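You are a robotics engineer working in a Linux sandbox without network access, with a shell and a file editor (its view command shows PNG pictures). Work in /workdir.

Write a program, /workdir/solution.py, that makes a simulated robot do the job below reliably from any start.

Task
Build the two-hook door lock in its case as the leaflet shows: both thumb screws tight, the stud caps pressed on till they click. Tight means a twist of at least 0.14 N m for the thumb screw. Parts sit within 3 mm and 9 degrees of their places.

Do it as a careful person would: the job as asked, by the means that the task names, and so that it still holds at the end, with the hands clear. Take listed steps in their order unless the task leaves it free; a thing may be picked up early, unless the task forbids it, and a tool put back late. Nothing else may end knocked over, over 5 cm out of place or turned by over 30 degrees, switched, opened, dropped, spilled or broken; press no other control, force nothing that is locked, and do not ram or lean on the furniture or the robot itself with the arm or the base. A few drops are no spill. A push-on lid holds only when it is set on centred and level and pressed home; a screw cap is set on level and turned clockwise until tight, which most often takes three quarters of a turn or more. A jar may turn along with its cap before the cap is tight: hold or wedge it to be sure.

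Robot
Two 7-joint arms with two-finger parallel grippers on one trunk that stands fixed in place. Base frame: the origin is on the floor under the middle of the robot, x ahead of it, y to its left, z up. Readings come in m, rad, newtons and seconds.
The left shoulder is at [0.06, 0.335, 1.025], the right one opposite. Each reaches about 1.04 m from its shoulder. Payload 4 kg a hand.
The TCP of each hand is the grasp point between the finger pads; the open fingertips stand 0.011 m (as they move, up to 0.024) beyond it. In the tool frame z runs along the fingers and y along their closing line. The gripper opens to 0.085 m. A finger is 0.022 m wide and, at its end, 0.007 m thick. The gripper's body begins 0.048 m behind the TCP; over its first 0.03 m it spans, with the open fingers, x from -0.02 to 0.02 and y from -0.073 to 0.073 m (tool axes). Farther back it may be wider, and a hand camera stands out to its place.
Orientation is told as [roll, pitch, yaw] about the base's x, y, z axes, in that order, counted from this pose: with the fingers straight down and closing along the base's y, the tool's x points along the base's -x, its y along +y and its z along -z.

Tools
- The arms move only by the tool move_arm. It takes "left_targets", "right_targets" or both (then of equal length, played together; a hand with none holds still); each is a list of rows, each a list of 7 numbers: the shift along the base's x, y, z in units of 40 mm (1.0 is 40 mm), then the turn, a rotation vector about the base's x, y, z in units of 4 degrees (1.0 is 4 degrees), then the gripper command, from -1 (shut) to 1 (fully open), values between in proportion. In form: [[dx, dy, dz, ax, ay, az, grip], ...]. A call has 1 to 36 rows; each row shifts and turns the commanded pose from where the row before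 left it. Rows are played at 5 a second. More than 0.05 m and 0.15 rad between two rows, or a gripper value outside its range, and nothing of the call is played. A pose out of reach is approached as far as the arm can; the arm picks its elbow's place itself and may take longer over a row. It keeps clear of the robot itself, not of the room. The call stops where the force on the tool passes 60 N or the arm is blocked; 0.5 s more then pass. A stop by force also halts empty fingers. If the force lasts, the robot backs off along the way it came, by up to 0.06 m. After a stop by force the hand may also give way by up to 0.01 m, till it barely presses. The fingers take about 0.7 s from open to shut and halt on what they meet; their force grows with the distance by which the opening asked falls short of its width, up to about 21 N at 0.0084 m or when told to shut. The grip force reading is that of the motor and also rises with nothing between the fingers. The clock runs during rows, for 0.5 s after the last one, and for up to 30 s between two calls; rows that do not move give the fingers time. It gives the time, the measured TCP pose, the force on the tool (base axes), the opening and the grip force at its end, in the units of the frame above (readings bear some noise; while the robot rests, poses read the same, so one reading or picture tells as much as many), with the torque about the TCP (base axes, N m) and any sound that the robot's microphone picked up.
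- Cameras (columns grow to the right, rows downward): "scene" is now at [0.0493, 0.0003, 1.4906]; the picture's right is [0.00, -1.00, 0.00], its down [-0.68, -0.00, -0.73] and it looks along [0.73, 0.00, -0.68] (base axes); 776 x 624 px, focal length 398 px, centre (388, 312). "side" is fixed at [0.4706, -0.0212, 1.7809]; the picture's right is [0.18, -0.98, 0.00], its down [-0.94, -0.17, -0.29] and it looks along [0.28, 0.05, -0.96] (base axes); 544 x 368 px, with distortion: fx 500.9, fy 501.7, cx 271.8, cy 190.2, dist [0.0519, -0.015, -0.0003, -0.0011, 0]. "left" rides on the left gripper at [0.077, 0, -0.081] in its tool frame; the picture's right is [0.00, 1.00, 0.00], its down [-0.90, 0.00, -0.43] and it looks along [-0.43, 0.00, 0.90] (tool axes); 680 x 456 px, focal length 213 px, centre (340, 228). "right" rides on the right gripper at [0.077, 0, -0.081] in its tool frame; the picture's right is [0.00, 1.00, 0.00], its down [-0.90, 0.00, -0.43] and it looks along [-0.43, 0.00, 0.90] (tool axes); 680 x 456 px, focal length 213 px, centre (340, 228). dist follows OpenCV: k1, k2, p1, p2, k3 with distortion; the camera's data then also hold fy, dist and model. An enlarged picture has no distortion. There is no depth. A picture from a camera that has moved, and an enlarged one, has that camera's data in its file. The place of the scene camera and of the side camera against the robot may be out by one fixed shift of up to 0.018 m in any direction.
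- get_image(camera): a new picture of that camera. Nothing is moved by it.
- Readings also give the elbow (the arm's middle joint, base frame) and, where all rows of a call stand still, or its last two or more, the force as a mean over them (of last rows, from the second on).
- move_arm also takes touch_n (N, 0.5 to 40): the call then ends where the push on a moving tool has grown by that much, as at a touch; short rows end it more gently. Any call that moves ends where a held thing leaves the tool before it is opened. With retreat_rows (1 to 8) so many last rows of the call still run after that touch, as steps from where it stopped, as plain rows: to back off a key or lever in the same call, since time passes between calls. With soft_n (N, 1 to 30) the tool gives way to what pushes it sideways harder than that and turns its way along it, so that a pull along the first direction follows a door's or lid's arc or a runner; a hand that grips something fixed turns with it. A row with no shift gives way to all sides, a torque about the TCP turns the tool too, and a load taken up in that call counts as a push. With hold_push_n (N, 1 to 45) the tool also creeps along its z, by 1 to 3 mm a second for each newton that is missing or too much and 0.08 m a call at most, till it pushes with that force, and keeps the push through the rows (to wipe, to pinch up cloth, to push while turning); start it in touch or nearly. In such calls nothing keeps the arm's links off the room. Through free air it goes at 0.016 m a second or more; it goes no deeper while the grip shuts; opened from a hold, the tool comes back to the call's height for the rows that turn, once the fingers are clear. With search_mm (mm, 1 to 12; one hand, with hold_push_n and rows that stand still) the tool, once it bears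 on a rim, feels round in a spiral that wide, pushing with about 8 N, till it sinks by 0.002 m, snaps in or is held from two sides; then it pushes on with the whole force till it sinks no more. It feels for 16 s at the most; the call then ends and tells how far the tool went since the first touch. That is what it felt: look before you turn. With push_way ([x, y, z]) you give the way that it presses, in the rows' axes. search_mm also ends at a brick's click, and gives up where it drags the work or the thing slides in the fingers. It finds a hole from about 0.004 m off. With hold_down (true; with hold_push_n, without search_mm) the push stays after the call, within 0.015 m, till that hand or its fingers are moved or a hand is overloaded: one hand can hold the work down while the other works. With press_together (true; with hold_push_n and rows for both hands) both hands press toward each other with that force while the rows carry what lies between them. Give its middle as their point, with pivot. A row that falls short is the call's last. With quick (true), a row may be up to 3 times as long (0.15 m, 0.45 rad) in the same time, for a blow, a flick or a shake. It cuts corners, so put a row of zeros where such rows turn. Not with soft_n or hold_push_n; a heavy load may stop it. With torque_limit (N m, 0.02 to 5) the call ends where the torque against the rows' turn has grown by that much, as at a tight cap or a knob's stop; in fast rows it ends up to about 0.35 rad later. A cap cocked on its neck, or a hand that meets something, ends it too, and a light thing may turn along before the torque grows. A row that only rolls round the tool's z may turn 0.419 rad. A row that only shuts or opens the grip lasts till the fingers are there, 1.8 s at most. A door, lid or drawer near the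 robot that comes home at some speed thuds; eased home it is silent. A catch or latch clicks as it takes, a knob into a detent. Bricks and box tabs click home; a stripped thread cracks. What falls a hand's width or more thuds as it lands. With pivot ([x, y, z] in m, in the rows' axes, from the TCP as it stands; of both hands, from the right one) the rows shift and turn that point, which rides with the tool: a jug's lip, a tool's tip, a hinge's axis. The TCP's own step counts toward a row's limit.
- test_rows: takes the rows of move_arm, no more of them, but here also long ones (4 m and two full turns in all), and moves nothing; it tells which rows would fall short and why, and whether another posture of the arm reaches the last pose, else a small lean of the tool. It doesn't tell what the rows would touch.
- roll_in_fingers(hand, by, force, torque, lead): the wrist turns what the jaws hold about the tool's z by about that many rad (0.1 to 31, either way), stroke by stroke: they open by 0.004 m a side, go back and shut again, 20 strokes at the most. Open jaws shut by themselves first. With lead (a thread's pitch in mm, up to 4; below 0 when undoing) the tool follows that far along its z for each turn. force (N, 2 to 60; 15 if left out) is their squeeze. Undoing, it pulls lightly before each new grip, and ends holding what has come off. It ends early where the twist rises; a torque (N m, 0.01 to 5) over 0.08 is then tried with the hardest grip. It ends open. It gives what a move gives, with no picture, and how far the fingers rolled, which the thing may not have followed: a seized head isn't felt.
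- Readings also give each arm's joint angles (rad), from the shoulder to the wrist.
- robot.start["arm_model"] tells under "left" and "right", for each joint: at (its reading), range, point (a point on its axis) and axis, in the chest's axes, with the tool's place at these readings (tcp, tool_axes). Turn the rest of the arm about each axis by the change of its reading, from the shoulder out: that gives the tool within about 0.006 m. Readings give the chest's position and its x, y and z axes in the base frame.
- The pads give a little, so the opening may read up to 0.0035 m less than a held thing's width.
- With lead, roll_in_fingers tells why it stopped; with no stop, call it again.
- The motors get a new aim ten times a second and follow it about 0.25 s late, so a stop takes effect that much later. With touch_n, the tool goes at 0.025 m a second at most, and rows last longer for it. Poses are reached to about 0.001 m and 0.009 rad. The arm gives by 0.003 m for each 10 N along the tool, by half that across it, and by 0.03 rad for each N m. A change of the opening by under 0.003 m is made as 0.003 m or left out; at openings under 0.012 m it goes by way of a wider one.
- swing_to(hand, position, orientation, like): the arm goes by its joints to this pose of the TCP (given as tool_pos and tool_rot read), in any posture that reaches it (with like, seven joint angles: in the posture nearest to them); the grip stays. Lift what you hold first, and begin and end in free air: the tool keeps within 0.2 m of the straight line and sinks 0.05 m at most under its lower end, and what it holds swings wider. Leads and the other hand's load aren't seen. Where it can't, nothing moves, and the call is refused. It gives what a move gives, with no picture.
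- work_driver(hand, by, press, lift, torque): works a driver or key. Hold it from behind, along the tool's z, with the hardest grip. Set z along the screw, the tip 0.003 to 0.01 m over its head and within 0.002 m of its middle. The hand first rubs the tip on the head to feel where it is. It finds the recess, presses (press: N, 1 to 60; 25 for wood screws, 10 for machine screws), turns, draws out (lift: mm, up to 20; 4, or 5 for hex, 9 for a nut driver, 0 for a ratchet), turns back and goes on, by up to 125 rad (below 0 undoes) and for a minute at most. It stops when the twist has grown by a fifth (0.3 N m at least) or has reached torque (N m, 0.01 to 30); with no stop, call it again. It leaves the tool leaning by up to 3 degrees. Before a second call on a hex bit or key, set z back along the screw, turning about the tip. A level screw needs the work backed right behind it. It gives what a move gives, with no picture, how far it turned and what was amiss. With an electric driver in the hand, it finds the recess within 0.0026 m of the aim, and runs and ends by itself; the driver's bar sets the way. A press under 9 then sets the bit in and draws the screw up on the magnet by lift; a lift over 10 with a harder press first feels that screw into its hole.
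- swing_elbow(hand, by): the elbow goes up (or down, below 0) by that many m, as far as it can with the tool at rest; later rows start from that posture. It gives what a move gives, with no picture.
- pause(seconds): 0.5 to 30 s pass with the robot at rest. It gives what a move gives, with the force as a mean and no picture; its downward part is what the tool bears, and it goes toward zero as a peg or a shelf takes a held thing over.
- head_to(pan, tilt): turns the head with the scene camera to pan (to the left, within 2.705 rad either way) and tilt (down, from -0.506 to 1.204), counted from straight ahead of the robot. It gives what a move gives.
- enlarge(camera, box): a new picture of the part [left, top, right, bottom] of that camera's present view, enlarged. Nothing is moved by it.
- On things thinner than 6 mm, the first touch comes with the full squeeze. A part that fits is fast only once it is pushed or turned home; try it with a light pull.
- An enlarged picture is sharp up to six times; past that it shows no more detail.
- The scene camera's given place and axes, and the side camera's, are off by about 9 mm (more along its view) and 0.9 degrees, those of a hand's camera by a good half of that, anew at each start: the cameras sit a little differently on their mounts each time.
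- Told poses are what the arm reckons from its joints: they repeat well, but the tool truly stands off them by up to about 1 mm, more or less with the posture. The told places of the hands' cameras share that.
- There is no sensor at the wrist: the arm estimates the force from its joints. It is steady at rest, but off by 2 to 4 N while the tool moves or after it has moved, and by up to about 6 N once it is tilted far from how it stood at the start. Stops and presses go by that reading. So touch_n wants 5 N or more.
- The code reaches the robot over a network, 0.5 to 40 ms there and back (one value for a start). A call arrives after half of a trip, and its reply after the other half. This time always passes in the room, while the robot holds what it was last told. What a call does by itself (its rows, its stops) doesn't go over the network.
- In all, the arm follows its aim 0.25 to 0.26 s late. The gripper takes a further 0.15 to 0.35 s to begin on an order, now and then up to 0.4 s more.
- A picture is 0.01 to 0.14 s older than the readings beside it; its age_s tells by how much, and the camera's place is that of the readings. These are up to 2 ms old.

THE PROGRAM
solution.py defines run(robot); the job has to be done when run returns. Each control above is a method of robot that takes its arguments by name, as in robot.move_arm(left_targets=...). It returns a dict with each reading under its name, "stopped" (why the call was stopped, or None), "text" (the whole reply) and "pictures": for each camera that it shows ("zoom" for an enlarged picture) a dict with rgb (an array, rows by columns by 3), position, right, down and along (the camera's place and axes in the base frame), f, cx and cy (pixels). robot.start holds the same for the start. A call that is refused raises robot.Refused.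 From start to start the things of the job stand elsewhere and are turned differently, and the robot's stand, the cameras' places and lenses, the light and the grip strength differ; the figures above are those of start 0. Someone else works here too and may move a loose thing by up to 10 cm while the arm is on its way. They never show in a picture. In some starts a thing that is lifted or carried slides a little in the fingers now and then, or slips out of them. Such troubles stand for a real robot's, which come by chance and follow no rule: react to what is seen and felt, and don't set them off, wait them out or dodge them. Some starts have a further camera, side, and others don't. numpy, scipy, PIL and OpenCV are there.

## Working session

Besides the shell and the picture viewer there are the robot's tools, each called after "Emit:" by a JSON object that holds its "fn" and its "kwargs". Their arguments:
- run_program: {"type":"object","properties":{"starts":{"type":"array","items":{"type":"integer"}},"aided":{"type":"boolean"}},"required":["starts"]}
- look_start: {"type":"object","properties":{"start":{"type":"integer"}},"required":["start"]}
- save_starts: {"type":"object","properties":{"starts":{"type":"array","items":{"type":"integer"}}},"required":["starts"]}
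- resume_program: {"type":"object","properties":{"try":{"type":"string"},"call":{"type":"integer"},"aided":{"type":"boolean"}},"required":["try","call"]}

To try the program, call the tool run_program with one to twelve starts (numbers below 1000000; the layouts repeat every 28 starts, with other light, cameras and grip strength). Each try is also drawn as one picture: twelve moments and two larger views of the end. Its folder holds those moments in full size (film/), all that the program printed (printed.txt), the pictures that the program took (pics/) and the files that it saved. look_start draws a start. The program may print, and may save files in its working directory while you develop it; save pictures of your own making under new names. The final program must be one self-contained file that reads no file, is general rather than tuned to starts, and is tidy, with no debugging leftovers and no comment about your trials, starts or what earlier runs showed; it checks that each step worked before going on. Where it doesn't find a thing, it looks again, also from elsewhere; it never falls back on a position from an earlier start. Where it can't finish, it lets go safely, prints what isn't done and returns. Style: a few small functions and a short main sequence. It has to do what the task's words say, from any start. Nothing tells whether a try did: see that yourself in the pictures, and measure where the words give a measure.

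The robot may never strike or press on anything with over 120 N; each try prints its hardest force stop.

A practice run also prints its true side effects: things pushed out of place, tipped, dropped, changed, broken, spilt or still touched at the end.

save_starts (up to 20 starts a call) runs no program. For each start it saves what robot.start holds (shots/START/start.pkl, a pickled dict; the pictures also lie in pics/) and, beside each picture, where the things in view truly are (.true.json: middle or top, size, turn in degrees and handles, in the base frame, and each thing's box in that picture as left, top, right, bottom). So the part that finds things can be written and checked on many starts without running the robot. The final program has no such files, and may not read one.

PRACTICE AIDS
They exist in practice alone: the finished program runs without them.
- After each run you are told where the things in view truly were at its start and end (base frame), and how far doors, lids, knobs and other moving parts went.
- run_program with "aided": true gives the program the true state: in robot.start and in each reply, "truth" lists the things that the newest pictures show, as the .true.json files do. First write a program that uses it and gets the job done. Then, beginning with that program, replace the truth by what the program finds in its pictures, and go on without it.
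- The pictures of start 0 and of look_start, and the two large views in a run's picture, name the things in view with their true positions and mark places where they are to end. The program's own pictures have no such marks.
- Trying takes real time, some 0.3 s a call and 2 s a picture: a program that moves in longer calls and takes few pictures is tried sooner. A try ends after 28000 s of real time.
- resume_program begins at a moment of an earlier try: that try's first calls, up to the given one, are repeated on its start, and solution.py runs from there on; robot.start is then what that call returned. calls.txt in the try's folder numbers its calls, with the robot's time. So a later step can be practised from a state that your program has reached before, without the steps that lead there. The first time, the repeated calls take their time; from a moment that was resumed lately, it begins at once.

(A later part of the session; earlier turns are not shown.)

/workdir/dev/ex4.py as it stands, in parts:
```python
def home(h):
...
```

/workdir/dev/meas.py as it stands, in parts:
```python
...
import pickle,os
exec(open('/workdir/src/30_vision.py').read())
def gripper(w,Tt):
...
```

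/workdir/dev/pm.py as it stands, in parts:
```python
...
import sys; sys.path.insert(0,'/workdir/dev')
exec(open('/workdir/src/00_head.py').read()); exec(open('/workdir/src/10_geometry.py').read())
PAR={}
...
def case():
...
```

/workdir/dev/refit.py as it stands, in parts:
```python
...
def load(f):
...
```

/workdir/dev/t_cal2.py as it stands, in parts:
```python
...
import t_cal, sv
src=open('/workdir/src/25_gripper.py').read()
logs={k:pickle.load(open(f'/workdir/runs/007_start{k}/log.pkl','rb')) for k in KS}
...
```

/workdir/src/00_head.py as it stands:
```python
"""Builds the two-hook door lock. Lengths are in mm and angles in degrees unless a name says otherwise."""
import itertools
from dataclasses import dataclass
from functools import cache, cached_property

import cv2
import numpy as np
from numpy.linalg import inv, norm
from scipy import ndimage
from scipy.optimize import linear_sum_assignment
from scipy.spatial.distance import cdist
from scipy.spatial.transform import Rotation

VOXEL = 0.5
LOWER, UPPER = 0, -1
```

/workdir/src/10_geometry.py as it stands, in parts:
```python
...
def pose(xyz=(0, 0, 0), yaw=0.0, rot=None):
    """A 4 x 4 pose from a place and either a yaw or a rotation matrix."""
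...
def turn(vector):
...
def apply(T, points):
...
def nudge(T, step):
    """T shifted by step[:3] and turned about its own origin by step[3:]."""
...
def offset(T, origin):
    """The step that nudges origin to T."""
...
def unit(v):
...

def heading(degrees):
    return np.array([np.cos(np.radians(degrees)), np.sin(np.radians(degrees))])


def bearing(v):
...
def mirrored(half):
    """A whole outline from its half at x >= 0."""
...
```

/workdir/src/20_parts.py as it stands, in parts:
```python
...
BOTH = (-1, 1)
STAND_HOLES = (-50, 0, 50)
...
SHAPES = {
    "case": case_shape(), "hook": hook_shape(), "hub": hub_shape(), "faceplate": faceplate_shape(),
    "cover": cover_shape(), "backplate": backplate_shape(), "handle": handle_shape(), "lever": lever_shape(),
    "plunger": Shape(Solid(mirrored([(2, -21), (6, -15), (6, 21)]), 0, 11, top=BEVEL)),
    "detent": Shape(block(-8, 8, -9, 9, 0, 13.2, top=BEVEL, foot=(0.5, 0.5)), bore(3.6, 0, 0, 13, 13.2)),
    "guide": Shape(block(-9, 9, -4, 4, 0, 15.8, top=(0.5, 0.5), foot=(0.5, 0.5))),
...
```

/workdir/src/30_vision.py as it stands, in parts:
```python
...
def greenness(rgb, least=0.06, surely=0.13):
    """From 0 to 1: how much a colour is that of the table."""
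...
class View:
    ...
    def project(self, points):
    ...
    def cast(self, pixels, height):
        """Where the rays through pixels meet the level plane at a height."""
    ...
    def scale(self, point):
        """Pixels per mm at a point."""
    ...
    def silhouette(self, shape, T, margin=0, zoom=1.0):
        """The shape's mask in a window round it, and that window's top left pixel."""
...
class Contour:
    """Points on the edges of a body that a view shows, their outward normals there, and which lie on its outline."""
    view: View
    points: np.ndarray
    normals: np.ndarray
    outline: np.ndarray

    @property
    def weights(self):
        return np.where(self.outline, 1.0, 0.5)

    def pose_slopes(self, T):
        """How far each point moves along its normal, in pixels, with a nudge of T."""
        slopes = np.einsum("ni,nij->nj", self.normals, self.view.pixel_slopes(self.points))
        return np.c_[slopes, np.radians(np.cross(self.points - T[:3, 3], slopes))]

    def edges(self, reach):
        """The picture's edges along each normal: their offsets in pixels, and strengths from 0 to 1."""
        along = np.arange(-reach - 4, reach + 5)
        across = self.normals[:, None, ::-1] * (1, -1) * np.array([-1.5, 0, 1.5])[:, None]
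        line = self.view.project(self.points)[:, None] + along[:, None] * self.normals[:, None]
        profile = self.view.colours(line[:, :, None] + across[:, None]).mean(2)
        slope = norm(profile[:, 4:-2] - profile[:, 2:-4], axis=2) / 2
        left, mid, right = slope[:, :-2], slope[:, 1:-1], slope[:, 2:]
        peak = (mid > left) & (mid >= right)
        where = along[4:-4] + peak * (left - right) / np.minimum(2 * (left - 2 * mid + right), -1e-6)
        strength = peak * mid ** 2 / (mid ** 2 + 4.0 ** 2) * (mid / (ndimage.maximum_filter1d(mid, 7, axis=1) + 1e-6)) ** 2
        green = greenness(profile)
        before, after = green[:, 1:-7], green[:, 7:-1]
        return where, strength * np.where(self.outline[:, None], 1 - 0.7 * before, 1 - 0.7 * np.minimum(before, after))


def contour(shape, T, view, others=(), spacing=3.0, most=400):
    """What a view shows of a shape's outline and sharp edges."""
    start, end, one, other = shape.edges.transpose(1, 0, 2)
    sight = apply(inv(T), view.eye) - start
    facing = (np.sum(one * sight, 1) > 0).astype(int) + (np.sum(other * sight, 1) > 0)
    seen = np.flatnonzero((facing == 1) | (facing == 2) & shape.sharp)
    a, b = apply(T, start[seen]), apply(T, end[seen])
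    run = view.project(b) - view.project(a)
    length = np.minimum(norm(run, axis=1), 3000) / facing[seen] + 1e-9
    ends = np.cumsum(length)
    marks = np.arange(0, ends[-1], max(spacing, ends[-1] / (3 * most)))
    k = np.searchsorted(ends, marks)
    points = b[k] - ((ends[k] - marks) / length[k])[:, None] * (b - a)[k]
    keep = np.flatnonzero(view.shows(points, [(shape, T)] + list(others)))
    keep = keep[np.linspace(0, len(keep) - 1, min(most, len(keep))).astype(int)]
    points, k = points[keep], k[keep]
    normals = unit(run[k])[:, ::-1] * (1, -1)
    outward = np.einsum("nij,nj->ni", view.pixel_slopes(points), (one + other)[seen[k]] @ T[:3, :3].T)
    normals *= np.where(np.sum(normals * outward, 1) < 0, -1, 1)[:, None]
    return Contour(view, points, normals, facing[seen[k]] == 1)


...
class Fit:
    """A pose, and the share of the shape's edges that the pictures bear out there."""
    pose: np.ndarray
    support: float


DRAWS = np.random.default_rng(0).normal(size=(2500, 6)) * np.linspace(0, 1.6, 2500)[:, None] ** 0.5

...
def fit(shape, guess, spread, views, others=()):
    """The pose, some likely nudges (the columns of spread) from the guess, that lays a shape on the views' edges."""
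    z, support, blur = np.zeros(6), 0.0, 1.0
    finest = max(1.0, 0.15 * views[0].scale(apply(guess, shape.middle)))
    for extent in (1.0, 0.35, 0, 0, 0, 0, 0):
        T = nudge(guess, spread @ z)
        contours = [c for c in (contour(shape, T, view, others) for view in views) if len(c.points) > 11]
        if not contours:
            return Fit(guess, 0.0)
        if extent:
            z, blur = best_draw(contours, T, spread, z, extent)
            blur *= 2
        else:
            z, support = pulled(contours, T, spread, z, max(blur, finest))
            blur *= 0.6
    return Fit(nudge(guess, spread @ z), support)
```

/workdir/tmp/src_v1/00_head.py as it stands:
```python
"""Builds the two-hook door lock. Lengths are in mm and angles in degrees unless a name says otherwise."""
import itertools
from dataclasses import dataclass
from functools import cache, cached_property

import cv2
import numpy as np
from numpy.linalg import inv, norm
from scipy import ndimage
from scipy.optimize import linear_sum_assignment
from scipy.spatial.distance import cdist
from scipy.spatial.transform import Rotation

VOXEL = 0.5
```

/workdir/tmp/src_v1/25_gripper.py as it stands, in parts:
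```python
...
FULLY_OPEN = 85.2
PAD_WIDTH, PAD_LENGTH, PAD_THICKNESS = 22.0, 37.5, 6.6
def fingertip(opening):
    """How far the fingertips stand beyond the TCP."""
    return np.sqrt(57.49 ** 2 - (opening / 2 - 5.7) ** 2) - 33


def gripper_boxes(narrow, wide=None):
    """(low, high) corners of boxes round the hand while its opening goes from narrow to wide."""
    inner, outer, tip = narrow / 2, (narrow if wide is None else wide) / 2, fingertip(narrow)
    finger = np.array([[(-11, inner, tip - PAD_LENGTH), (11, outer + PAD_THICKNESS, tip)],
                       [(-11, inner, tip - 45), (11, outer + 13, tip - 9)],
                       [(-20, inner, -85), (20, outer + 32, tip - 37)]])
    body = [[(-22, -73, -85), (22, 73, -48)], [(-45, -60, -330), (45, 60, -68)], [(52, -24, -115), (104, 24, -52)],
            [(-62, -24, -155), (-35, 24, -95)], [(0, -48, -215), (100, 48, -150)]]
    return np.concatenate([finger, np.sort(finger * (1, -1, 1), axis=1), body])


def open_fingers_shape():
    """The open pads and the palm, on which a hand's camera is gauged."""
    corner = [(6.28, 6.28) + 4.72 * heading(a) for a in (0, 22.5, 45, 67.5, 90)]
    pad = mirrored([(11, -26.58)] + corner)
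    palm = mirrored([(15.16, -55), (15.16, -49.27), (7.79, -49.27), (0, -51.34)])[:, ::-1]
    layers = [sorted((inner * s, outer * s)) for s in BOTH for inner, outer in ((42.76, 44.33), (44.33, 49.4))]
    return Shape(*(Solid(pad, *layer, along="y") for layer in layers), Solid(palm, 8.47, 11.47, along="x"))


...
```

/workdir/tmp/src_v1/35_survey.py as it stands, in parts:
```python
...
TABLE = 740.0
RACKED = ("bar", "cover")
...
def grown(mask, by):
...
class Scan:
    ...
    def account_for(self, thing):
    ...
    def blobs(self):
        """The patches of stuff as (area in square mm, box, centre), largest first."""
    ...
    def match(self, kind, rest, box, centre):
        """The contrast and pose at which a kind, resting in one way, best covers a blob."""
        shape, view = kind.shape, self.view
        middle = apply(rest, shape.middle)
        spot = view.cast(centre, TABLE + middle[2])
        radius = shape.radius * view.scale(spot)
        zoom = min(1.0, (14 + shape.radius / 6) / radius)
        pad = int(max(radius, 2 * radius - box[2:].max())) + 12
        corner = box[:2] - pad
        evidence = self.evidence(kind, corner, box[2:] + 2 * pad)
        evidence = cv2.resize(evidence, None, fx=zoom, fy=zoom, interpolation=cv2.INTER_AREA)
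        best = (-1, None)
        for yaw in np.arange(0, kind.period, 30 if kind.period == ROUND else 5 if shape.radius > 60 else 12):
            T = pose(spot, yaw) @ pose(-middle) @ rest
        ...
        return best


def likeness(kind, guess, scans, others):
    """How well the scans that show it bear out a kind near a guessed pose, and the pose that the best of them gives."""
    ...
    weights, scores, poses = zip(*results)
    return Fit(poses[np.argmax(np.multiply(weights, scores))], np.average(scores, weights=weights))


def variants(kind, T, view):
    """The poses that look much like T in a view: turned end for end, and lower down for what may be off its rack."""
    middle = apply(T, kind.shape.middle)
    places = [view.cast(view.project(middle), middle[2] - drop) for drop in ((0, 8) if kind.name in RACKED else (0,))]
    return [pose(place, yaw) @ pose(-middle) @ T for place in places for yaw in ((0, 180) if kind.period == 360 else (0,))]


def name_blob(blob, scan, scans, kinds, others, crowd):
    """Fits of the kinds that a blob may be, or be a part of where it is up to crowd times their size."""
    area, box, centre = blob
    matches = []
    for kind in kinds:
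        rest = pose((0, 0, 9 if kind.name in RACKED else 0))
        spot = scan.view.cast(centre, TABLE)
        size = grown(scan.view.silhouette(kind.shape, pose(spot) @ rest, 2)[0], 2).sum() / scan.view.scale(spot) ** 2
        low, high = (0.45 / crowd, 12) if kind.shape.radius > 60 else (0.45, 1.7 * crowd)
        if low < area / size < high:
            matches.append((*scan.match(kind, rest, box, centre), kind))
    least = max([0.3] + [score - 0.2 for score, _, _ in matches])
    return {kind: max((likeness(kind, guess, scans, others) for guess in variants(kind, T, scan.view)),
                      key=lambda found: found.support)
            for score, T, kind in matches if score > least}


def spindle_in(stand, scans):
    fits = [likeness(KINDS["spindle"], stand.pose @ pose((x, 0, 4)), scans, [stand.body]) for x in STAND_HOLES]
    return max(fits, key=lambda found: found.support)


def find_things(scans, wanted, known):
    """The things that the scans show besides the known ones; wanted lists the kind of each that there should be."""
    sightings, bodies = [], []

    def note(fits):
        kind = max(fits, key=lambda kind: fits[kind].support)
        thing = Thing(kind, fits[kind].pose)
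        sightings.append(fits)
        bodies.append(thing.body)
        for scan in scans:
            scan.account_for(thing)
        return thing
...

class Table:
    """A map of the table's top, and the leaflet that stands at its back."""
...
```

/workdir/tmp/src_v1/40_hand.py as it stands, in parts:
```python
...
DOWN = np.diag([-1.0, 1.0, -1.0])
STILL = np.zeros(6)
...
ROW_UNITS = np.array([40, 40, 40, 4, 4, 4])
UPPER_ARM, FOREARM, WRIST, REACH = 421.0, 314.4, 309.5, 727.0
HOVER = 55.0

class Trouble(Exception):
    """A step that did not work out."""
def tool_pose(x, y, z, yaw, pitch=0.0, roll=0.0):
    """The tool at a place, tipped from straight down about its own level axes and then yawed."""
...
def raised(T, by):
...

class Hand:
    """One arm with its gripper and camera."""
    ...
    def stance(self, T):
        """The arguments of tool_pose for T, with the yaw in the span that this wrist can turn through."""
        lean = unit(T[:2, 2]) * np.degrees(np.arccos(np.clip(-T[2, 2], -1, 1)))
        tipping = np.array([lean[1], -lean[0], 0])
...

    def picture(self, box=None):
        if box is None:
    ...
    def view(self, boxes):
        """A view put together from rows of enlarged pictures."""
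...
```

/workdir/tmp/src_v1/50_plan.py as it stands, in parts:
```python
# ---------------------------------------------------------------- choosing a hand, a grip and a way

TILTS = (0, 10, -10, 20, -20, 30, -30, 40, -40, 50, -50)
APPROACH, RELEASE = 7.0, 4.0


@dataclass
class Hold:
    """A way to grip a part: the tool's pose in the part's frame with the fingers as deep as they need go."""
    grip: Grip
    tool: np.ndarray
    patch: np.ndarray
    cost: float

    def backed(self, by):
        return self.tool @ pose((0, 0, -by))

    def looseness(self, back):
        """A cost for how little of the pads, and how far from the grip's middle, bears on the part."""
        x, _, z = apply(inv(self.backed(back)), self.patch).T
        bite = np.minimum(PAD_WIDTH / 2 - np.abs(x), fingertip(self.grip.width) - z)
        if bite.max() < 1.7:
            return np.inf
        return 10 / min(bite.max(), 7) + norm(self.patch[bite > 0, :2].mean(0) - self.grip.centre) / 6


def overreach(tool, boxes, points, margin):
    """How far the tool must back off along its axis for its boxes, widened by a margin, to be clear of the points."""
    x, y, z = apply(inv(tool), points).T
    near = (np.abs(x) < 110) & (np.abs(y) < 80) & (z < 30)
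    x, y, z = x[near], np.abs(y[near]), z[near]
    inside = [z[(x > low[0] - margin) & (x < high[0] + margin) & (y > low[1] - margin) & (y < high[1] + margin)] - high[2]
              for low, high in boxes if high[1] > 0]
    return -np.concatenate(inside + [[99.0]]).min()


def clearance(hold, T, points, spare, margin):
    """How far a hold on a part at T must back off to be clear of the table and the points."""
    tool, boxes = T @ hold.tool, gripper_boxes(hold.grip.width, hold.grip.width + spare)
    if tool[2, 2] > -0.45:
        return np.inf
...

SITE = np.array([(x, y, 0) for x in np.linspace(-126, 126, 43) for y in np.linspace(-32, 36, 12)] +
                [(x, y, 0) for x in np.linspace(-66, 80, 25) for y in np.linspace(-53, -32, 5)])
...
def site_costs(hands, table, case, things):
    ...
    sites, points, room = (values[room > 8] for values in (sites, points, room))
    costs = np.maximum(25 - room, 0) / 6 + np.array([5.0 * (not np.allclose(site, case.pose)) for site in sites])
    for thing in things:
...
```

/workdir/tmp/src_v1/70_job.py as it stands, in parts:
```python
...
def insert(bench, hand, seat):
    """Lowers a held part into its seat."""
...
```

```bash
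cd /workdir; cat > src/22_kinds.py <<'E'
# ---------------------------------------------------------------- the kinds of parts, and the leaflet's steps

@dataclass(frozen=True)
class Grip:
    """Two opposite faces of a part: their distance, the bearing of the line between them (None for a round part),
    and their extent along the pads and in height. The pads' middle may be set off by shift to either side."""
    width: float
    across: float
    span: tuple
    heights: tuple
    shift: float = 6.0
    centre: tuple = (0, 0)
    cost: float = 0.0


@dataclass(eq=False)
class Kind:
    """How many there are, their colour, the least turn that leaves one the same, how high over its seat one enters,
    its grips, and its directions that may point down after a fall."""
    name: str
    count: int
    tone: str
    period: int
    entry: float = 0.0
    grips: tuple = ()
    falls: tuple = ()

    @cached_property
    def shape(self):
        return SHAPES[self.name]

    @cached_property
    def rests(self):
        """The poses in which it can lie on the plane z = 0, the upright one first."""
        turns = [turn(np.degrees(np.arccos(-down[2])) * (unit(np.cross(down, (0, 0, -1))) if down[:2].any() else X))
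                 for down in unit(np.array([(0, 0, -1), *self.falls], float))]
        return [pose((0, 0, -(self.shape.edges[:, 0] @ rot[2]).min()), rot=rot) for rot in turns]

    def yaws(self, rest, step):
        """The yaws that give it different looks in a rest."""
        return np.arange(0, self.period if abs(rest[2, 2]) > 0.999 else 360, step)


ROUND = 30
CRANK_PIN = Grip(5, None, (-1, 1), (9, 15), 7, (0, 17), 7)
KINDS = {kind.name: kind for kind in (
    Kind("case", 1, "grey", 360, 0, (Grip(62, 90, (-19, 19), (0, 3)),)),
    Kind("plunger", 1, "brass", 360, 3,
         (Grip(12, 0, (-17, 17), (0, 11), 7, (0, 2)), Grip(42, 90, (-2, 2), (0, 11), cost=2)), (X,)),
    Kind("detent", 1, "red", 180, 3, (Grip(16, 0, (-9, 9), (0, 13)), Grip(18, 90, (-8, 8), (0, 13))), (X, Y, Z)),
    Kind("guide", 2, "pale", 180, 18, (Grip(18, 0, (-4, 4), (0, 15), 9), Grip(8, 90, (-9, 9), (0, 15))), (X, Y)),
    Kind("hub", 1, "brass", 360, 6,
         (Grip(23.8, 0, (-2, 2), (0, 9)), Grip(34.8, 90, (-1, 1), (0, 9), 5, (0, 5.6), 1), CRANK_PIN),
         ((0, -0.28, 0.96), (-0.93, 0.37, 0))),
    Kind("hook", 2, "grey", 360, 16.5,
         (Grip(22, 0, (-2, 2), (0, 9)), Grip(70, 93, (-2, 2), (0, 9), 5, (2, -12), 4), CRANK_PIN),
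         ((0, -0.13, 0.99), (-0.99, -0.14, 0))),
    Kind("bar", 1, "brass", 180, 8, (Grip(13, 90, (-40, 40), (0, 6), 8),)),
    Kind("faceplate", 1, "grey", 360, 26, (Grip(4, 90, (-22, 22), (0, 18), 7, (0, -18)),)),
    Kind("cover", 1, "grey", 360, 8,
         (Grip(58, 90, (-40, 40), (0, 3), 8), *(Grip(6, None, (-1, 1), (3, 25), 0, (62 * s, 16), 8) for s in BOTH))),
    Kind("screw", 2, "brass", ROUND, 8, (Grip(19.8, None, (-1, 1), (12, 21)),), (X, Z, (0.84, 0, -0.54))),
    Kind("backplate", 1, "pale", 360, 25, (Grip(48, 90, (-40, 40), (0, 9), 12),)),
    Kind("spindle", 1, "black", 90, 30, (Grip(8, 0, (-4, 4), (22, 41), 8), Grip(8, 90, (-4, 4), (22, 41), 8)), (X,)),
    Kind("lever", 1, "black", 360, 13, (Grip(19, 90, (-1, 1), (0, 15)), Grip(40.5, 0, (-1, 1), (0, 15), 5, (10.75, 0), 2)),
         ((0.16, -0.99, 0), (0.16, 0.99, 0), Z)),
    Kind("cylinder", 1, "brass", 180, 9, (Grip(17, None, (-1, 1), (2, 21)),), (X, Z)),
    Kind("handle", 1, "pale", 180, 16,
         (Grip(14, 90, (-29, 29), (30, 41), 10), *(Grip(34.7, 0, (-3, 3), (0, 8), 7, (53.6 * s, 0), 9) for s in BOTH)),
         ((0, 1, 0.06),)),
    Kind("cap", 2, "black", ROUND, 8, (Grip(14, None, (-1, 1), (0, 10)),), (X, Z)),
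    Kind("rack", 1, "brass", 180), Kind("stand", 1, "brass", 180))}

# The parts in the leaflet's order, each with its seat in the case's frame.
LEAFLET = [("plunger", -29, -20, 3), ("detent", 29, -10.5, 3), ("guide", -32, 24, 3), ("guide", 32, 24, 3),
           ("hub", 0, -5, 3), ("hook", -58, -5, 3), ("hook", 58, -5, 3), ("bar", 0, 12, 12), ("faceplate", 0, -11, 3),
           ("cover", 0, 2, 21), ("screw", -96, 17, 16.2), ("screw", 96, 17, 16.2), ("backplate", 0, 5, 24),
           ("spindle", 0, -5, 3), ("lever", 0, -5, 33), ("cylinder", -32, -3, 24), ("handle", 0, 18, 33),
           ("cap", -62, 18, 41), ("cap", 62, 18, 41)]
TIGHT_SCREW_HEIGHT = 12.0
# What a part goes onto or into, where that is not the case.
MATES = {"screw": "cover", "backplate": "cover", "spindle": "hub", "lever": "spindle", "cylinder": "backplate",
         "handle": "cover", "cap": "cover"}


@dataclass(eq=False)
class Thing:
    """A part where it is in the base frame, whether it may have tumbled unseen and, once it is in the lock, its seat."""
    kind: Kind
    pose: np.ndarray
    doubtful: bool = False
    seat: np.ndarray = None

    @property
    def body(self):
        return self.kind.shape, self.pose

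    @property
    def middle(self):
        return apply(self.pose, self.kind.shape.middle)

    @property
    def corners(self):
        return apply(self.pose, self.kind.shape.corners)

    @property
    def skin(self):
        return apply(self.pose, self.kind.shape.skin)

    @property
    def upright(self):
        return self.pose[2, 2] > 0.98
E
python - <<'E'
def sub(f,a,b,n=1):
    s=open(f).read(); assert s.count(a)>=1,(f,a); open(f,'w').write(s.replace(a,b) if n==0 else s.replace(a,b,n))
sub('src/00_head.py','LOWER, UPPER = 0, -1','LOWER, UPPER = 0, -1\nX, Y, Z = np.eye(3)')
g='src/25_gripper.py'
sub(g,'''def gripper_boxes(narrow''','''def pad_outline(opening):
    """A pad's (x, z) outline, whose end has rounded corners."""
    tip = fingertip(opening)
    return mirrored([(11, tip - PAD_LENGTH)] + [(6.28, tip - 4.72) + 4.72 * heading(a) for a in (0, 22.5, 45, 67.5, 90)])


@cache
def pad_corners(opening):
    layers = (s * (opening / 2 + depth) for s in BOTH for depth in (0, PAD_THICKNESS))
    return np.array([(x, y, z) for y in layers for x, z in pad_outline(opening)])


def gripper_boxes(narrow''')
sub(g,'''    corner = [(6.28, 6.28) + 4.72 * heading(a) for a in (0, 22.5, 45, 67.5, 90)]
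    pad = mirrored([(11, -26.58)] + corner)
''','''    pad = pad_outline(FULLY_OPEN) - (0, 0.08)
''')
v='src/30_vision.py'
sub(v,'''    outline: np.ndarray

''','''    outline: np.ndarray
    spacing: float

''')
sub(v,'''    def edges(self, reach):''','''    def bareness(self):
        """The share of the outline just inside of which the picture shows the table."""
        inset = max(3.0, 0.8 * self.view.scale(self.points[0]))
        colours = self.view.colours((self.view.project(self.points) - inset * self.normals)[:, None])[:, 0]
        return np.sum(self.outline & (greenness(colours) > 0.9) & (colours[:, 1] > 110)) / max(1, self.outline.sum())

    def edges(self, reach):''')
sub(v,'''    marks = np.arange(0, ends[-1], max(spacing, ends[-1] / (3 * most)))
''','''    spacing = max(spacing, ends[-1] / (3 * most))
    marks = np.arange(0, ends[-1], spacing)
''')
sub(v,'''    keep = keep[np.linspace(''','''    spacing *= max(1, len(keep) / most)
    keep = keep[np.linspace(''')
sub(v,'facing[seen[k]] == 1)','facing[seen[k]] == 1, spacing)')
sub(v,'spacing=3.0, most=400','spacing=3.0, most=500')
sub(v,'''    """A pose, and the share of the shape's edges that the pictures bear out there."""
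    pose: np.ndarray
    support: float
''','''    """A pose, the share of the shape's edges that the pictures bear out there, and those edges' length in pixels."""
    pose: np.ndarray
    support: float
    length: float = 0.0

    @property
    def evidence(self):
        return (self.support - 0.35) * self.length
''')
sub(v,'''    return Fit(nudge(guess, spread @ z), support)''','''    support *= min(1.0, 1.2 - 2 * np.mean([c.bareness() for c in contours]))
    return Fit(nudge(guess, spread @ z), support, sum(c.spacing * c.weights.sum() for c in contours))''')
s='src/35_survey.py'
sub(s,'''for yaw in np.arange(0, kind.period, 30 if kind.period == ROUND else 5 if shape.radius > 60 else 12):''','''for yaw in kind.yaws(rest, 5 if shape.radius > 60 else 15):''')
t=open(s).read()
a=t.index('def variants('); b=t.index('class Table:')
t=t[:a]+'''def variants(kind, T, view):
    """The poses that look much like T in a view: turned end for end, and lower down for what may be off its rack."""
    middle = apply(T, kind.shape.middle)
    places = [view.cast(view.project(middle), middle[2] - drop) for drop in ((0, 8) if kind.name in RACKED else (0,))]
    return [pose(place, yaw) @ pose(-middle) @ T for place in places for yaw in (0, 180) if yaw in kind.yaws(T, 180)]


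def name_blob(blob, scan, scans, options, others, crowd):
    """Fits of the (kind, rest) options that a blob may be, or be a part of where it is up to crowd times their size."""
    area, box, centre = blob
    spot, matches, fits = scan.view.cast(centre, TABLE), [], {}
    for kind, rest in options:
        rest = pose((0, 0, 9 if kind.name in RACKED else 0)) @ rest
        size = grown(scan.view.silhouette(kind.shape, pose(spot) @ rest, 2)[0], 2).sum() / scan.view.scale(spot) ** 2
        low, high = (0.45 / crowd, 12) if kind.shape.radius > 60 else (0.45, 1.7 * crowd)
        if low < area / size < high:
            matches.append((*scan.match(kind, rest, box, centre), kind))
    least = max([0.3] + [score - 0.2 for score, _, _ in matches])
    for score, T, kind in matches:
        for guess in variants(kind, T, scan.view) if score > least else ():
            fits[kind] = best_fit([likeness(kind, guess, scans, others), fits.get(kind, Fit(guess, 0.0))])
    return fits


def find_things(scans, wanted, known):
    """The things that the scans show besides the known ones; wanted lists the kind of each that there should be.

    Where some are known already, the others may have had a fall."""
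    sightings, things = [], list(known)

    def note(fits):
        kind = max(fits, key=lambda kind: fits[kind].support)
        sightings.append(fits)
        things.append(Thing(kind, fits[kind].pose))
        for scan in scans:
            scan.account_for(things[-1])
        search_stand(things[-1])

    def search_stand(stand, spindle=KINDS["spindle"]):
        if stand.kind.name == "stand" and spindle in wanted:
            found = best_fit(likeness(spindle, stand.pose @ pose((x, 0, 4)), scans, [stand.body]) for x in STAND_HOLES)
            if found.support > 0.5:
                note({spindle: found})

    for thing in known:
        for scan in scans:
            scan.account_for(thing)
        search_stand(thing)
    for least, crowd in ((0.66, 1), (0.58, 1), (0.5, 4), (0.4, 4)):
        sure = [thing.kind for thing in things[len(known):]]
        options = [(kind, rest) for kind in dict.fromkeys(wanted) if sure.count(kind) < wanted.count(kind)
                   for rest in kind.rests[:None if known else 1]]
        for scan in scans:
            for blob in scan.blobs():
                x, y, width, height = blob[1]
                if scan.stuff[y:y + height, x:x + width].sum() > 0.4 * blob[0] * scan.scale ** 2:
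                    fits = name_blob(blob, scan, scans, options, [t.body for t in things if t.kind.name in RACKED], crowd)
                    if fits and best_fit(fits.values()).support > least:
                        note(fits)
    scores = np.array([[fits[kind].support if kind in fits else 0 for kind in wanted] for fits in sightings])
    pairs = zip(*linear_sum_assignment(scores.reshape(len(sightings), len(wanted)), maximize=True))
    return [Thing(wanted[k], sightings[i][wanted[k]].pose, bool(known)) for i, k in pairs if scores[i, k] > 0.35]


def still_there(thing, scans, things):
    others = [other.body for other in things if other is not thing and other.kind.name in RACKED + ("stand",)]
    found = likeness(thing.kind, thing.pose, scans, others)
    return found.support > 0.55 and norm(apply(found.pose, thing.kind.shape.middle) - thing.middle) < 5


'''+t[b:]
open(s,'w').write(t)
sub(s,'''    return Fit(poses[np.argmax(np.multiply(weights, scores))], np.average(scores, weights=weights))''','''    return Fit(poses[np.argmax(np.multiply(weights, scores))], np.average(scores, weights=weights))''')
sub(v,'''DRAWS = np''','''def best_fit(fits):
    return max(fits, key=lambda found: found.support)


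DRAWS = np''')
E
cat dev/t_sv.py dev/t_plan.py; python - <<'E'
import sys; sys.path.insert(0,'/workdir/dev')
exec(open('/workdir/src/00_head.py').read()); exec(open('/workdir/src/10_geometry.py').read()); exec(open('/workdir/src/20_parts.py').read()); exec(open('/workdir/src/25_gripper.py').read())
print(fingertip(85.2), pad_outline(85.2)[:6])
E
```

```text
from sv import *
ALL=[k for k in KINDS.values() for _ in range(k.count)]
def check(k,things):
    msg=[]
    for n,T,tilt in truth(k):
        c=[t for t in things if t.kind.name==n]; m=apply(T,SHAPES[n].middle)
        if not c: msg.append(f'MISSING {n}'); continue
        t=min(c,key=lambda t:norm(t.middle-m)); P=KINDS[n].period
        dy=(bearing(t.pose[:3,0])-bearing(T[:3,0])+P/2)%P-P/2
        if norm(t.middle-m)>3.5 or abs(dy)>5 and n!='cylinder': msg.append(f'{n} off {(t.middle-m).round(1)} {dy:.0f}')
    for n in ('screw','cap','rack','stand'):
        if sum(t.kind.name==n for t in things)!=KINDS[n].count: msg.append('COUNT '+n)
    return msg
if __name__=='__main__':
    out={}
    for k in [int(a) for a in sys.argv[1:]] or KS:
        V=survey_views(k); t0=time.time(); scans=[Scan(v) for v in V]; things=find_things(scans,ALL,[]); tb=Table(scans,things); out[k]=([(t.kind.name,t.pose) for t in things],tb.top,tb.leaflet)
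        print(k,f'{time.time()-t0:.0f}s',check(k,things))
        if len(sys.argv)>1:
            ims=[]
            for v,s in zip(V,scans):
                im=draw(v,[t.body for t in things if v.shows(t.middle[None])[0]]); im[s.stuff]=(0,0,255); ims.append(im)
            mont(ims,'/workdir/tmp/a.png',2,.7)
    if len(sys.argv)==1: pickle.dump(out,open('/workdir/dev/found.pkl','wb'))
from lib import *
FOUND=pickle.load(open('/workdir/dev/found.pkl','rb'))
def fake(side,sign):
    h=Hand.__new__(Hand); h.side,h.sign,h.shoulder=side,sign,np.array([60,335*sign,1025.]); return h
hands=[fake('left',1),fake('right',-1)]
def desc(p,start):
    s=p.hand.stance(start@p.tool); return f"{p.hand.side[0]}{p.grip.width:g}/{s[4]:.0f}/{p.cost:.0f}"
def pic(tb,things,site):
    im=np.zeros(tb.SIZE+(3,),np.uint8); im[tb.top]=(60,120,60); im[tb.cells(apply(site,SITE))]=(0,0,255); im[tb.covered([t.skin for t in things])]=255; im[tb.cells(tb.leaflet[:len(tb.leaflet)//25])]=(255,0,255); return im[::-1,::-1][:,40:-20]
ims=[]
for k in [int(a) for a in sys.argv[1:]] or FOUND:
    t0=time.time(); th,top,leaf=FOUND[k]; things=[Thing(KINDS[n],T) for n,T in th]; tb=Table.__new__(Table); tb.top,tb.leaflet=top,leaf
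    case=[t for t in things if t.kind.name=='case'][0]; sites,costs=site_costs(hands,tb,case,things); site=sites[costs.argmin()]; ims.append(pic(tb,things,site))
    pts=lambda me:np.concatenate([t.skin for t in things if t is not me]+[leaf])
    out=[f'{k}: site {site[:2,3].round()} {bearing(site[:3,0]):.0f} c{costs.min():.0f}']
    def relay(t,seat):
        spots,c=clear_spots(tb,t.kind,[u.skin for u in things if u is not t]+[apply(site,SITE)])
        c=c+onward_costs(hands,t.kind,spots,seat,pts(t)); o=np.argsort(c+np.random.default_rng(0).random(len(c)))[:400]
        return best_plan(hands,t.kind,t.pose,spots[o],c[o],pts(t))
    for t in things:
        if t.kind.grips and t is not case and in_the_way(t,site)<10:
            seat=site@pose([s for n,*s in LEAFLET if n==t.kind.name][0]); old=case.pose; keep=things; things=[u for u in things]; p=None
            spots,c=clear_spots(tb,t.kind,[u.skin for u in things if u is not t]+[apply(site,SITE)])
            c=c+onward_costs(hands,t.kind,spots,seat,leaf); o=np.argsort(c+np.random.default_rng(0).random(len(c)))[:400]; p=best_plan(hands,t.kind,t.pose,spots[o],c[o],pts(t))
            out.append(f'CLEAR {t.kind.name}:'+(desc(p,t.pose) if p else 'NONE'))
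            if p: t.pose=p.goal
    if not np.allclose(site,case.pose):
        p=best_plan(hands,case.kind,case.pose,[site],[0],pts(case)); out.append('case:'+(desc(p,case.pose) if p else 'NONE')); case.pose=site
    done=[]
    for name,*seat in LEAFLET:
        kind=KINDS[name]; seat=site@pose(seat); goals=[seat@pose(yaw=a) for a in range(0,360,kind.period)]; opts=[]
        for t in things:
            if t.kind is kind and t not in done:
                p=best_plan(hands,kind,t.pose,goals,[0]*len(goals),pts(t)); opts.append((p.cost if p else 99,t,p))
        c,t,p=min(opts,key=lambda o:o[0])
        if c>14:
            r=relay(t,seat)
            if r and r.cost+4<c:
                out.append(f'RELAY({c:.0f}) '+desc(r,t.pose)); t.pose=r.goal; p=best_plan(hands,kind,t.pose,goals,[0]*len(goals),pts(t))
        out.append(name[:4]+':'+(desc(p,t.pose) if p else 'NONE')); t.pose=p.goal if p else seat; done.append(t)
    print(' '.join(out),f'{time.time()-t0:.0f}s')
mont(ims,'/workdir/tmp/a.png',4,1.4)
11.085032607450799 [[ 11.         -26.41496739]
 [ 11.           6.36503261]
 [ 10.64071139   8.17129841]
 [  9.61754401   9.70257661]
 [  8.0862658   10.725744  ]
 [  6.28        11.08503261]]
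```

```bash
cd /workdir; sed -i 's/ \*\* 2) - 33$/ ** 2) - 33.08/; s/pad = pad_outline(FULLY_OPEN) - (0, 0.08)/pad = pad_outline(FULLY_OPEN)/' src/25_gripper.py
python - <<'E'
t=open('src/40_hand.py').read()
a=t.index('class Hand:'); b=t.index('    def picture(self')
t=t[:a]+'''def tip_height(tool, opening):
    """How high over the table the pads' lowest point is."""
    return apply(tool, pad_corners(round(opening)))[:, 2].min() - TABLE


class Hand:
    """One arm with its gripper and camera."""

    def __init__(self, robot, side, sign):
        self.robot, self.side, self.sign = robot, side, sign
        self.shoulder = 1000 * np.array(robot.start["chest position"]) + (60, 335 * sign, 0)
        self.home = tool_pose(500, 450 * sign, 1000, 180)
        self.asked, self.level, self.load, self.heard = FULLY_OPEN, 0.0, None, ""
        self.swing(self.home[:3, 3], self.wrist_turn(self.home))

    def call(self, control, **arguments):
        """Calls one of the robot's controls and takes in this hand's readings."""
        try:
            reply = getattr(self.robot, control)(**arguments)
        except self.robot.Refused as refusal:
            raise Trouble(f"{control} was refused: {refusal}") from refusal
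        rot = Rotation.from_euler("xyz", reply[self.side + "_tool_rot"]).as_matrix() @ DOWN
        self.tool = raised(pose(1000 * np.array(reply[self.side + "_tool_pos"]), rot=rot), self.level)
        self.opening, self.joints = 1000 * reply[self.side + "_opening"], np.degrees(reply[self.side + "_joint angles"])
        self.heard += str(reply.get("heard", ""))
        if "left the tool" in (reply["stopped"] or ""):
            if self.load:
                raise Trouble(f"the {self.load.thing.kind.name} slipped out of the fingers")
            reply["stopped"] = None
        return reply

    def relevel(self, by):
        """Corrects the heights that the arm tells."""
        self.level, self.tool = self.level + by, raised(self.tool, by)

    def stance(self, T):
        """The arguments of tool_pose for T, with the yaw in the span that this wrist can turn through."""
        lean = unit(T[:2, 2]) * np.degrees(np.arccos(np.clip(-T[2, 2], -1, 1)))
        tipping = np.array([lean[1], -lean[0], 0])
        yaw, outward = bearing(-(turn(-tipping) @ T[:3, 0])), bearing(T[:3, 3] - self.shoulder)
        roll, pitch, _ = turn((0, 0, -yaw)) @ tipping
        return np.r_[T[:3, 3], outward + self.sign * (self.sign * (yaw - outward) % 360), pitch, roll]

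    def wrist_turn(self, T):
        return self.stance(T)[3] - bearing(T[:3, 3] - self.shoulder)

    def swing(self, place, wrist_turn):
        """Goes by its joints to a place, upright, where rows would drag the elbow out.

        With a load only the wrist turns; without, the elbow also comes back on top."""
        outward = bearing(place - self.shoulder)
        joints = np.array([-self.sign * outward, 45, 0, 70, 0, 65, 180 - self.sign * wrist_turn])
        if self.load:
            joints = np.r_[self.joints[:6], self.joints[6] - self.sign * (wrist_turn - self.wrist_turn(self.tool))]
        reply = self.call("swing_to", hand=self.side, position=((place - (0, 0, self.level)) / 1000).tolist(),
                          orientation=[0, 0, float(np.radians(outward + wrist_turn))],
                          like=np.radians(joints.clip(-174, 174)).tolist())
        if reply["stopped"]:
            raise Trouble(f"the {self.side} arm was stopped")

    def strain(self, tools):
        """A cost for working at each of many poses, which is infinite where the arm can't."""
        along = tools[..., :3, 2]
        wrist = tools[..., :3, 3] - WRIST * along - self.shoulder
        span, outward = norm(wrist[..., :2], axis=-1), unit(wrist * (1, 1, 0))
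        stretch = np.maximum(norm(wrist, axis=-1), np.hypot(span, wrist[..., 2] + HOVER))
        elbow = arccos((FOREARM ** 2 + stretch ** 2 - UPPER_ARM ** 2) / (2 * FOREARM * stretch))
        slope = (np.arctan2(wrist[..., 2] + HOVER, span) - np.radians(elbow))[..., None]
        forearm, under = np.cos(slope) * outward + np.sin(slope) * Z, np.sin(slope) * outward - np.cos(slope) * Z
        bend = np.sum(forearm * along, -1)
        twist = arccos(-np.sum(unit(forearm - bend[..., None] * along) * tools[..., :3, 0], -1))
        across = 335 - self.sign * np.stack([wrist[..., 1] + self.shoulder[1], tools[..., 1, 3]])
        tilt = arccos(-along[..., 2])
        cost = (np.maximum(stretch - 705, 0) / 12 + np.maximum(35 - twist, 0) / 8 + tilt / 20 + (tilt / 42) ** 2 +
                np.maximum(across.max(0) - 435, 0) / 60 + np.maximum(-across[0] - 130, 0) / 40)
        possible = ((stretch < REACH) & (span > 330) & (bend > -0.36) & (bend < 0.97) & (np.sum(under * along, -1) > -0.1) &
                    (twist > 20) & (across.max(0) < 575) & (tilt < 62))
        return np.where(possible, cost, np.inf)

    def within_reach(self, T):
        wrist = apply(T, (0, 0, -WRIST)) - self.shoulder
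        beyond = norm(wrist[:2]) - np.sqrt((REACH + 2) ** 2 - wrist[2] ** 2)
        return pose((*(-max(beyond, 0) * unit(wrist[:2])), 0)) @ T

    def steps(self, *goals, stride=38.0):
        """Short nudges that take the tool by way of the goals."""
        steps, here, start = [], self.tool, self.stance(self.tool)
        for end in map(self.stance, goals):
            count = int(np.ceil(max(norm((end - start)[:3]) / stride, norm((end - start)[3:]) / 7.5) - 0.01))
            for stance in np.linspace(start, end, count + 1)[1:]:
                there = self.within_reach(tool_pose(*stance))
                pieces = int(norm(offset(there, here)[:3]) / 48) + 1
                steps += [offset(there, here) / pieces] * pieces
                here, start = there, end
        return steps

    def play(self, steps, **options):
        """Plays nudges of the tool as rows, and tells whether they were stopped."""
        rows = [[*map(float, step / ROW_UNITS), 2 * self.asked / FULLY_OPEN - 1] for step in steps]
        return any(self.call("move_arm", **{self.side + "_targets": rows[k:k + 36]}, **options)["stopped"]
                   for k in range(0, len(rows), 36))

    def move(self, *goals, stride=38.0):
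        """Goes through free air by way of the goals and comes to rest."""
        for route in (goals, goals[-1:], goals[-1:]):
            if self.play(self.steps(*route, stride=stride) + [STILL] * 2):
                raise Trouble(f"the {self.side} arm was stopped")
            if np.all(np.abs(offset(self.tool, self.within_reach(goals[-1]))) < 4):
                return
        raise Trouble(f"the {self.side} hand did not get to where it was sent")

    def feel(self, down, stride=2.0):
        """Goes slowly down by up to some way, and tells whether something was touched."""
        count = int(abs(down) / stride) + 1
        return self.play([np.r_[-Z * down / count, 0, 0, 0]] * count, touch_n=6.0)

    def press(self, force):
        self.play([STILL] * 5, hold_push_n=force, push_way=[0, 0, -1])

    def trim(self, goal, within):
        """Settles on a goal nearby. The arm ignores very short steps, so it makes those as a step out and one back."""
        least = np.array([2, 2, 2, 1.3, 1.3, 1.3])
        for _ in range(5):
            miss = offset(goal, self.tool)
            wrong = np.abs(miss) > within
            if not wrong.any():
                return
            change = wrong * (miss - 0.4 * np.clip(miss, -0.7, 0.7))
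            out = np.where(np.abs(change) < least, -np.sign(change) * least, 0)
            if self.play([out, change - out, STILL, STILL]):
                raise Trouble(f"the {self.side} hand was stopped")

    def open_to(self, opening):
        self.asked = float(np.clip(opening, 0, FULLY_OPEN))
        self.play([STILL] * 3)

    def let_go(self):
        """Opens a little and lifts off the work."""
        self.load = None
        self.open_to(self.opening + RELEASE + 0.5)
        self.move(raised(self.tool, 45), stride=12)

'''+t[b:]
t=t.replace('HOVER = 55.0','HOVER, APPROACH, RELEASE = 55.0, 7.0, 4.0')
open('src/40_hand.py','w').write(t)
g=open('src/10_geometry.py').read()
g=g.replace('''def heading(degrees):''','''def arccos(value):
    return np.degrees(np.arccos(np.clip(value, -1, 1)))


def heading(degrees):''')
open('src/10_geometry.py','w').write(g)
E
sed -i 's/np.degrees(np.arccos(np.clip(-T\[2, 2\], -1, 1)))/arccos(-T[2, 2])/' src/40_hand.py
sed -i 's/turn(np.degrees(np.arccos(-down\[2\])) \*/turn(arccos(-down[2]) */' src/22_kinds.py
python - <<'E'
t=open('/workdir/src/50_plan.py').read()
b=t.index('SITE = np')
new='''# ---------------------------------------------------------------- choosing a hand, a grip and a way

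NOTHING = np.zeros((0, 3))
DETOUR = 8.0


@dataclass
class Hold:
    """A way to grip a part: the tool's pose in the part's frame with the fingers as deep as they need go."""
    grip: Grip
    tool: np.ndarray
    patch: np.ndarray
    cost: float

    def backed(self, by):
        return self.tool @ pose((0, 0, -by))

    def looseness(self, back):
        """A cost for how little of the pads, and how far from the grip's middle, bears on the part."""
        x, _, z = apply(inv(self.backed(back)), self.patch).T
        bite = np.minimum(PAD_WIDTH / 2 - np.abs(x), fingertip(self.grip.width) - z)
        if bite.max() < 1.7:
            return np.inf
        return 10 / min(bite.max(), 7) + norm(self.patch[bite > 0, :2].mean(0) - self.grip.centre) / 6

    def clearance(self, T, points, spare, margin):
        """How far the tool must back off, with the part at T, to be clear of the table and the points."""
        tool, width = T @ self.tool, self.grip.width
        if tool[2, 2] > -0.45:
            return 99.0
        boxes = gripper_boxes(width, width + spare)
        lowest = np.where(tool[2, :3] > 0, boxes[:, 0], boxes[:, 1]) @ tool[2, :3] + tool[2, 3] - TABLE
        pads = min(tip_height(tool, width), tip_height(tool, width + spare))
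        sunk = max(0.6 - pads, 1 - lowest[[1, 2, 4, 5]].min(), 6 - lowest[6:].min()) / -tool[2, 2]
        crowded = overreach(tool, boxes, points, margin) + min(1.0, 0.1 * np.ptp(self.grip.heights))
        return np.clip(max(sunk, crowded), 0, 99)


def overreach(tool, boxes, points, margin):
    """How far the tool must back off along its axis for its boxes, widened by a margin, to be clear of the points."""
    x, y, z = apply(inv(tool), points).T
    near = (np.abs(x) < 110) & (np.abs(y) < 80) & (z < 30)
    x, y, z = x[near], np.abs(y[near]), z[near]
    inside = [z[(x > low[0] - margin) & (x < high[0] + margin) & (y > low[1] - margin) & (y < high[1] + margin)] - high[2]
              for low, high in boxes if high[1] > 0]
    return -np.concatenate(inside + [[99.0]]).min()


@cache
def holds_of(kind):
    holds = []
    for grip in kind.grips:
        bearings = range(0, 360, ROUND) if grip.across is None else (grip.across, grip.across + 180)
        (u0, u1), (z0, z1) = grip.span, grip.heights
        for across, shift, tilt in itertools.product(bearings, {0, -grip.shift, grip.shift}, range(-180, 180, 10)):
            frame = pose((*grip.centre, 0), across - 90)
            patch = apply(frame, np.mgrid[u0:u1 + 0.1, :1, z0:z1 + 0.1:0.5].reshape(3, -1).T)
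            pinch = tool_pose(0, 0, (z0 + min(z1, z0 + 14)) / 2, 0, tilt)
            hold = Hold(grip, frame @ pinch @ pose((shift, 0, 8 - fingertip(grip.width))), patch, grip.cost + abs(shift) / 30)
            if any((rest @ hold.tool)[2, 2] < -0.45 for rest in kind.rests):
                own = overreach(hold.tool, gripper_boxes(grip.width + 1.5, grip.width + APPROACH), kind.shape.skin, 0)
                hold.tool = hold.backed(max(0, own + 1))
                holds += [hold] * bool(hold.looseness(0) < np.inf)
    return holds


@dataclass
class Plan:
    """A hand, its hold, its tool's pose in the part's frame, and which of the goals the part is to go to."""
    hand: Hand
    hold: Hold
    tool: np.ndarray
    goal: int
    cost: float


def around(points, T, radius=230):
    return points[norm(points[:, :2] - T[:2, 3], axis=1) < radius]


def best_plan(hands, thing, goals, extra, points):
    """The cheapest way to take a thing to one of the goals, each with an extra cost, or None."""
    start, goals = thing.pose, np.array(goals)
    holds = [hold for hold in holds_of(thing.kind) if (start @ hold.tool)[2, 2] < -0.45]
    tools = np.array([hold.tool for hold in holds]).reshape(-1, 4, 4)
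    bounds = np.array([hand.strain(start @ tools) + hand.strain(goals[:, None] @ tools) for hand in hands])
    bounds += np.array([hold.cost for hold in holds]) + np.reshape(extra, (-1, 1))
    near_start, near_goal = around(points, start), cache(lambda g: around(points, goals[g]))
    at_start = cache(lambda h: holds[h].clearance(start, near_start, APPROACH, 1.5))
    at_goal = cache(lambda g, h: holds[h].clearance(goals[g], near_goal(g), RELEASE, 0.8))
    start_cost = cache(lambda h: holds[h].looseness(at_start(h)))
    best, limit = None, np.inf
    for k, g, h in zip(*np.unravel_index(np.argsort(bounds, None)[:6000], bounds.shape)):
        if not bounds[k, g, h] + 1.4 < limit:
            break
        if bounds[k, g, h] + start_cost(h) < limit:
            back = max(at_start(h), at_goal(g, h))
            cost = bounds[k, g, h] + holds[h].looseness(back)
            if cost < limit:
                best, limit = Plan(hands[k], holds[h], holds[h].backed(back), g, cost), cost
    return best


def hold_costs(hands, kind, places, points):
    """Half the cost of each hand and hold, for each of many places where a part lies the same way up."""
    holds, near = holds_of(kind), around(points, places[0])
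    own = np.array([hold.cost + hold.looseness(hold.clearance(places[0], near, RELEASE, 0.8)) for hold in holds]) / 2
    usable = np.isfinite(own)
    tools = places[:, None] @ np.array([hold.tool for hold in holds])[usable]
    costs = np.full((len(places), len(hands), len(holds)), np.inf, np.float32)
    costs[:, :, usable] = own[usable] + np.stack([hand.strain(tools) for hand in hands], 1)
    return costs


def clear_spots(table, kind, rest, clouds):
    """Places on the table where a part may be set down among the clouds of points, and a cost for each."""
    step = 20 if kind.shape.radius > 60 else 30
    spots = np.array([pose((x, y, TABLE), yaw) for yaw in range(0, 360, 30)
                      for x in range(520, 790, step) for y in range(-440, 441, step)]) @ rest
    sample = kind.shape.skin[::len(kind.shape.skin) // 150 + 1]
    room = table.room(clouds, sample @ spots[:, :3, :3].transpose(0, 2, 1) + spots[:, None, :3, 3]).min(1)
    return spots[room > 14], np.maximum(45 - room[room > 14], 0) / 5


def stopovers(hands, table, thing, clouds, goal, lock):
    """The best places to set a thing down on its way to a goal in the lock, and what each leaves to be paid.

    A part that has fallen over is stood upright first, which may take several stops."""
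    kind = thing.kind
    groups = [clear_spots(table, kind, rest, clouds) for rest in kind.rests[:1 if thing.upright else None]]
    groups = [group for group in groups if len(group[0])]
    if not groups:
        raise Trouble(f"there is no room for the {kind.name}")
    spots, crowding = map(np.concatenate, zip(*groups))
    here = np.concatenate([hold_costs(hands, kind, places, NOTHING) for places, _ in groups])
    onward = (here + hold_costs(hands, kind, goal[None], lock)).min((1, 2)) + crowding
    onward[spots[:, 2, 2] < 0.999] = np.inf
    for _ in range(3):
        by_hold = (here + onward[:, None, None]).min(0)
        onward = np.minimum(onward, (here + by_hold).min((1, 2)) + crowding + DETOUR)
    whole = (here + hold_costs(hands, kind, thing.pose[None], np.concatenate(clouds))).min((1, 2)) + onward
    best = np.argsort(whole + norm(spots[:, :2, 3] - thing.pose[:2, 3], axis=1) / 200)[:200]
    return spots[best], onward[best] + norm(spots[best, :2, 3] - thing.pose[:2, 3], axis=1) / 200


'''
t=new+t[b:]
t=t.replace('''    costs = np.maximum(25 - room, 0) / 6 + np''','''    costs = np.maximum(25 - room, 0) / 6 + np.maximum(70 - table.room([], points).min(1), 0) / 15
    costs += np''')
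open('/workdir/src/50_plan.py','w').write(t)
E
```

```text
(no output)
```

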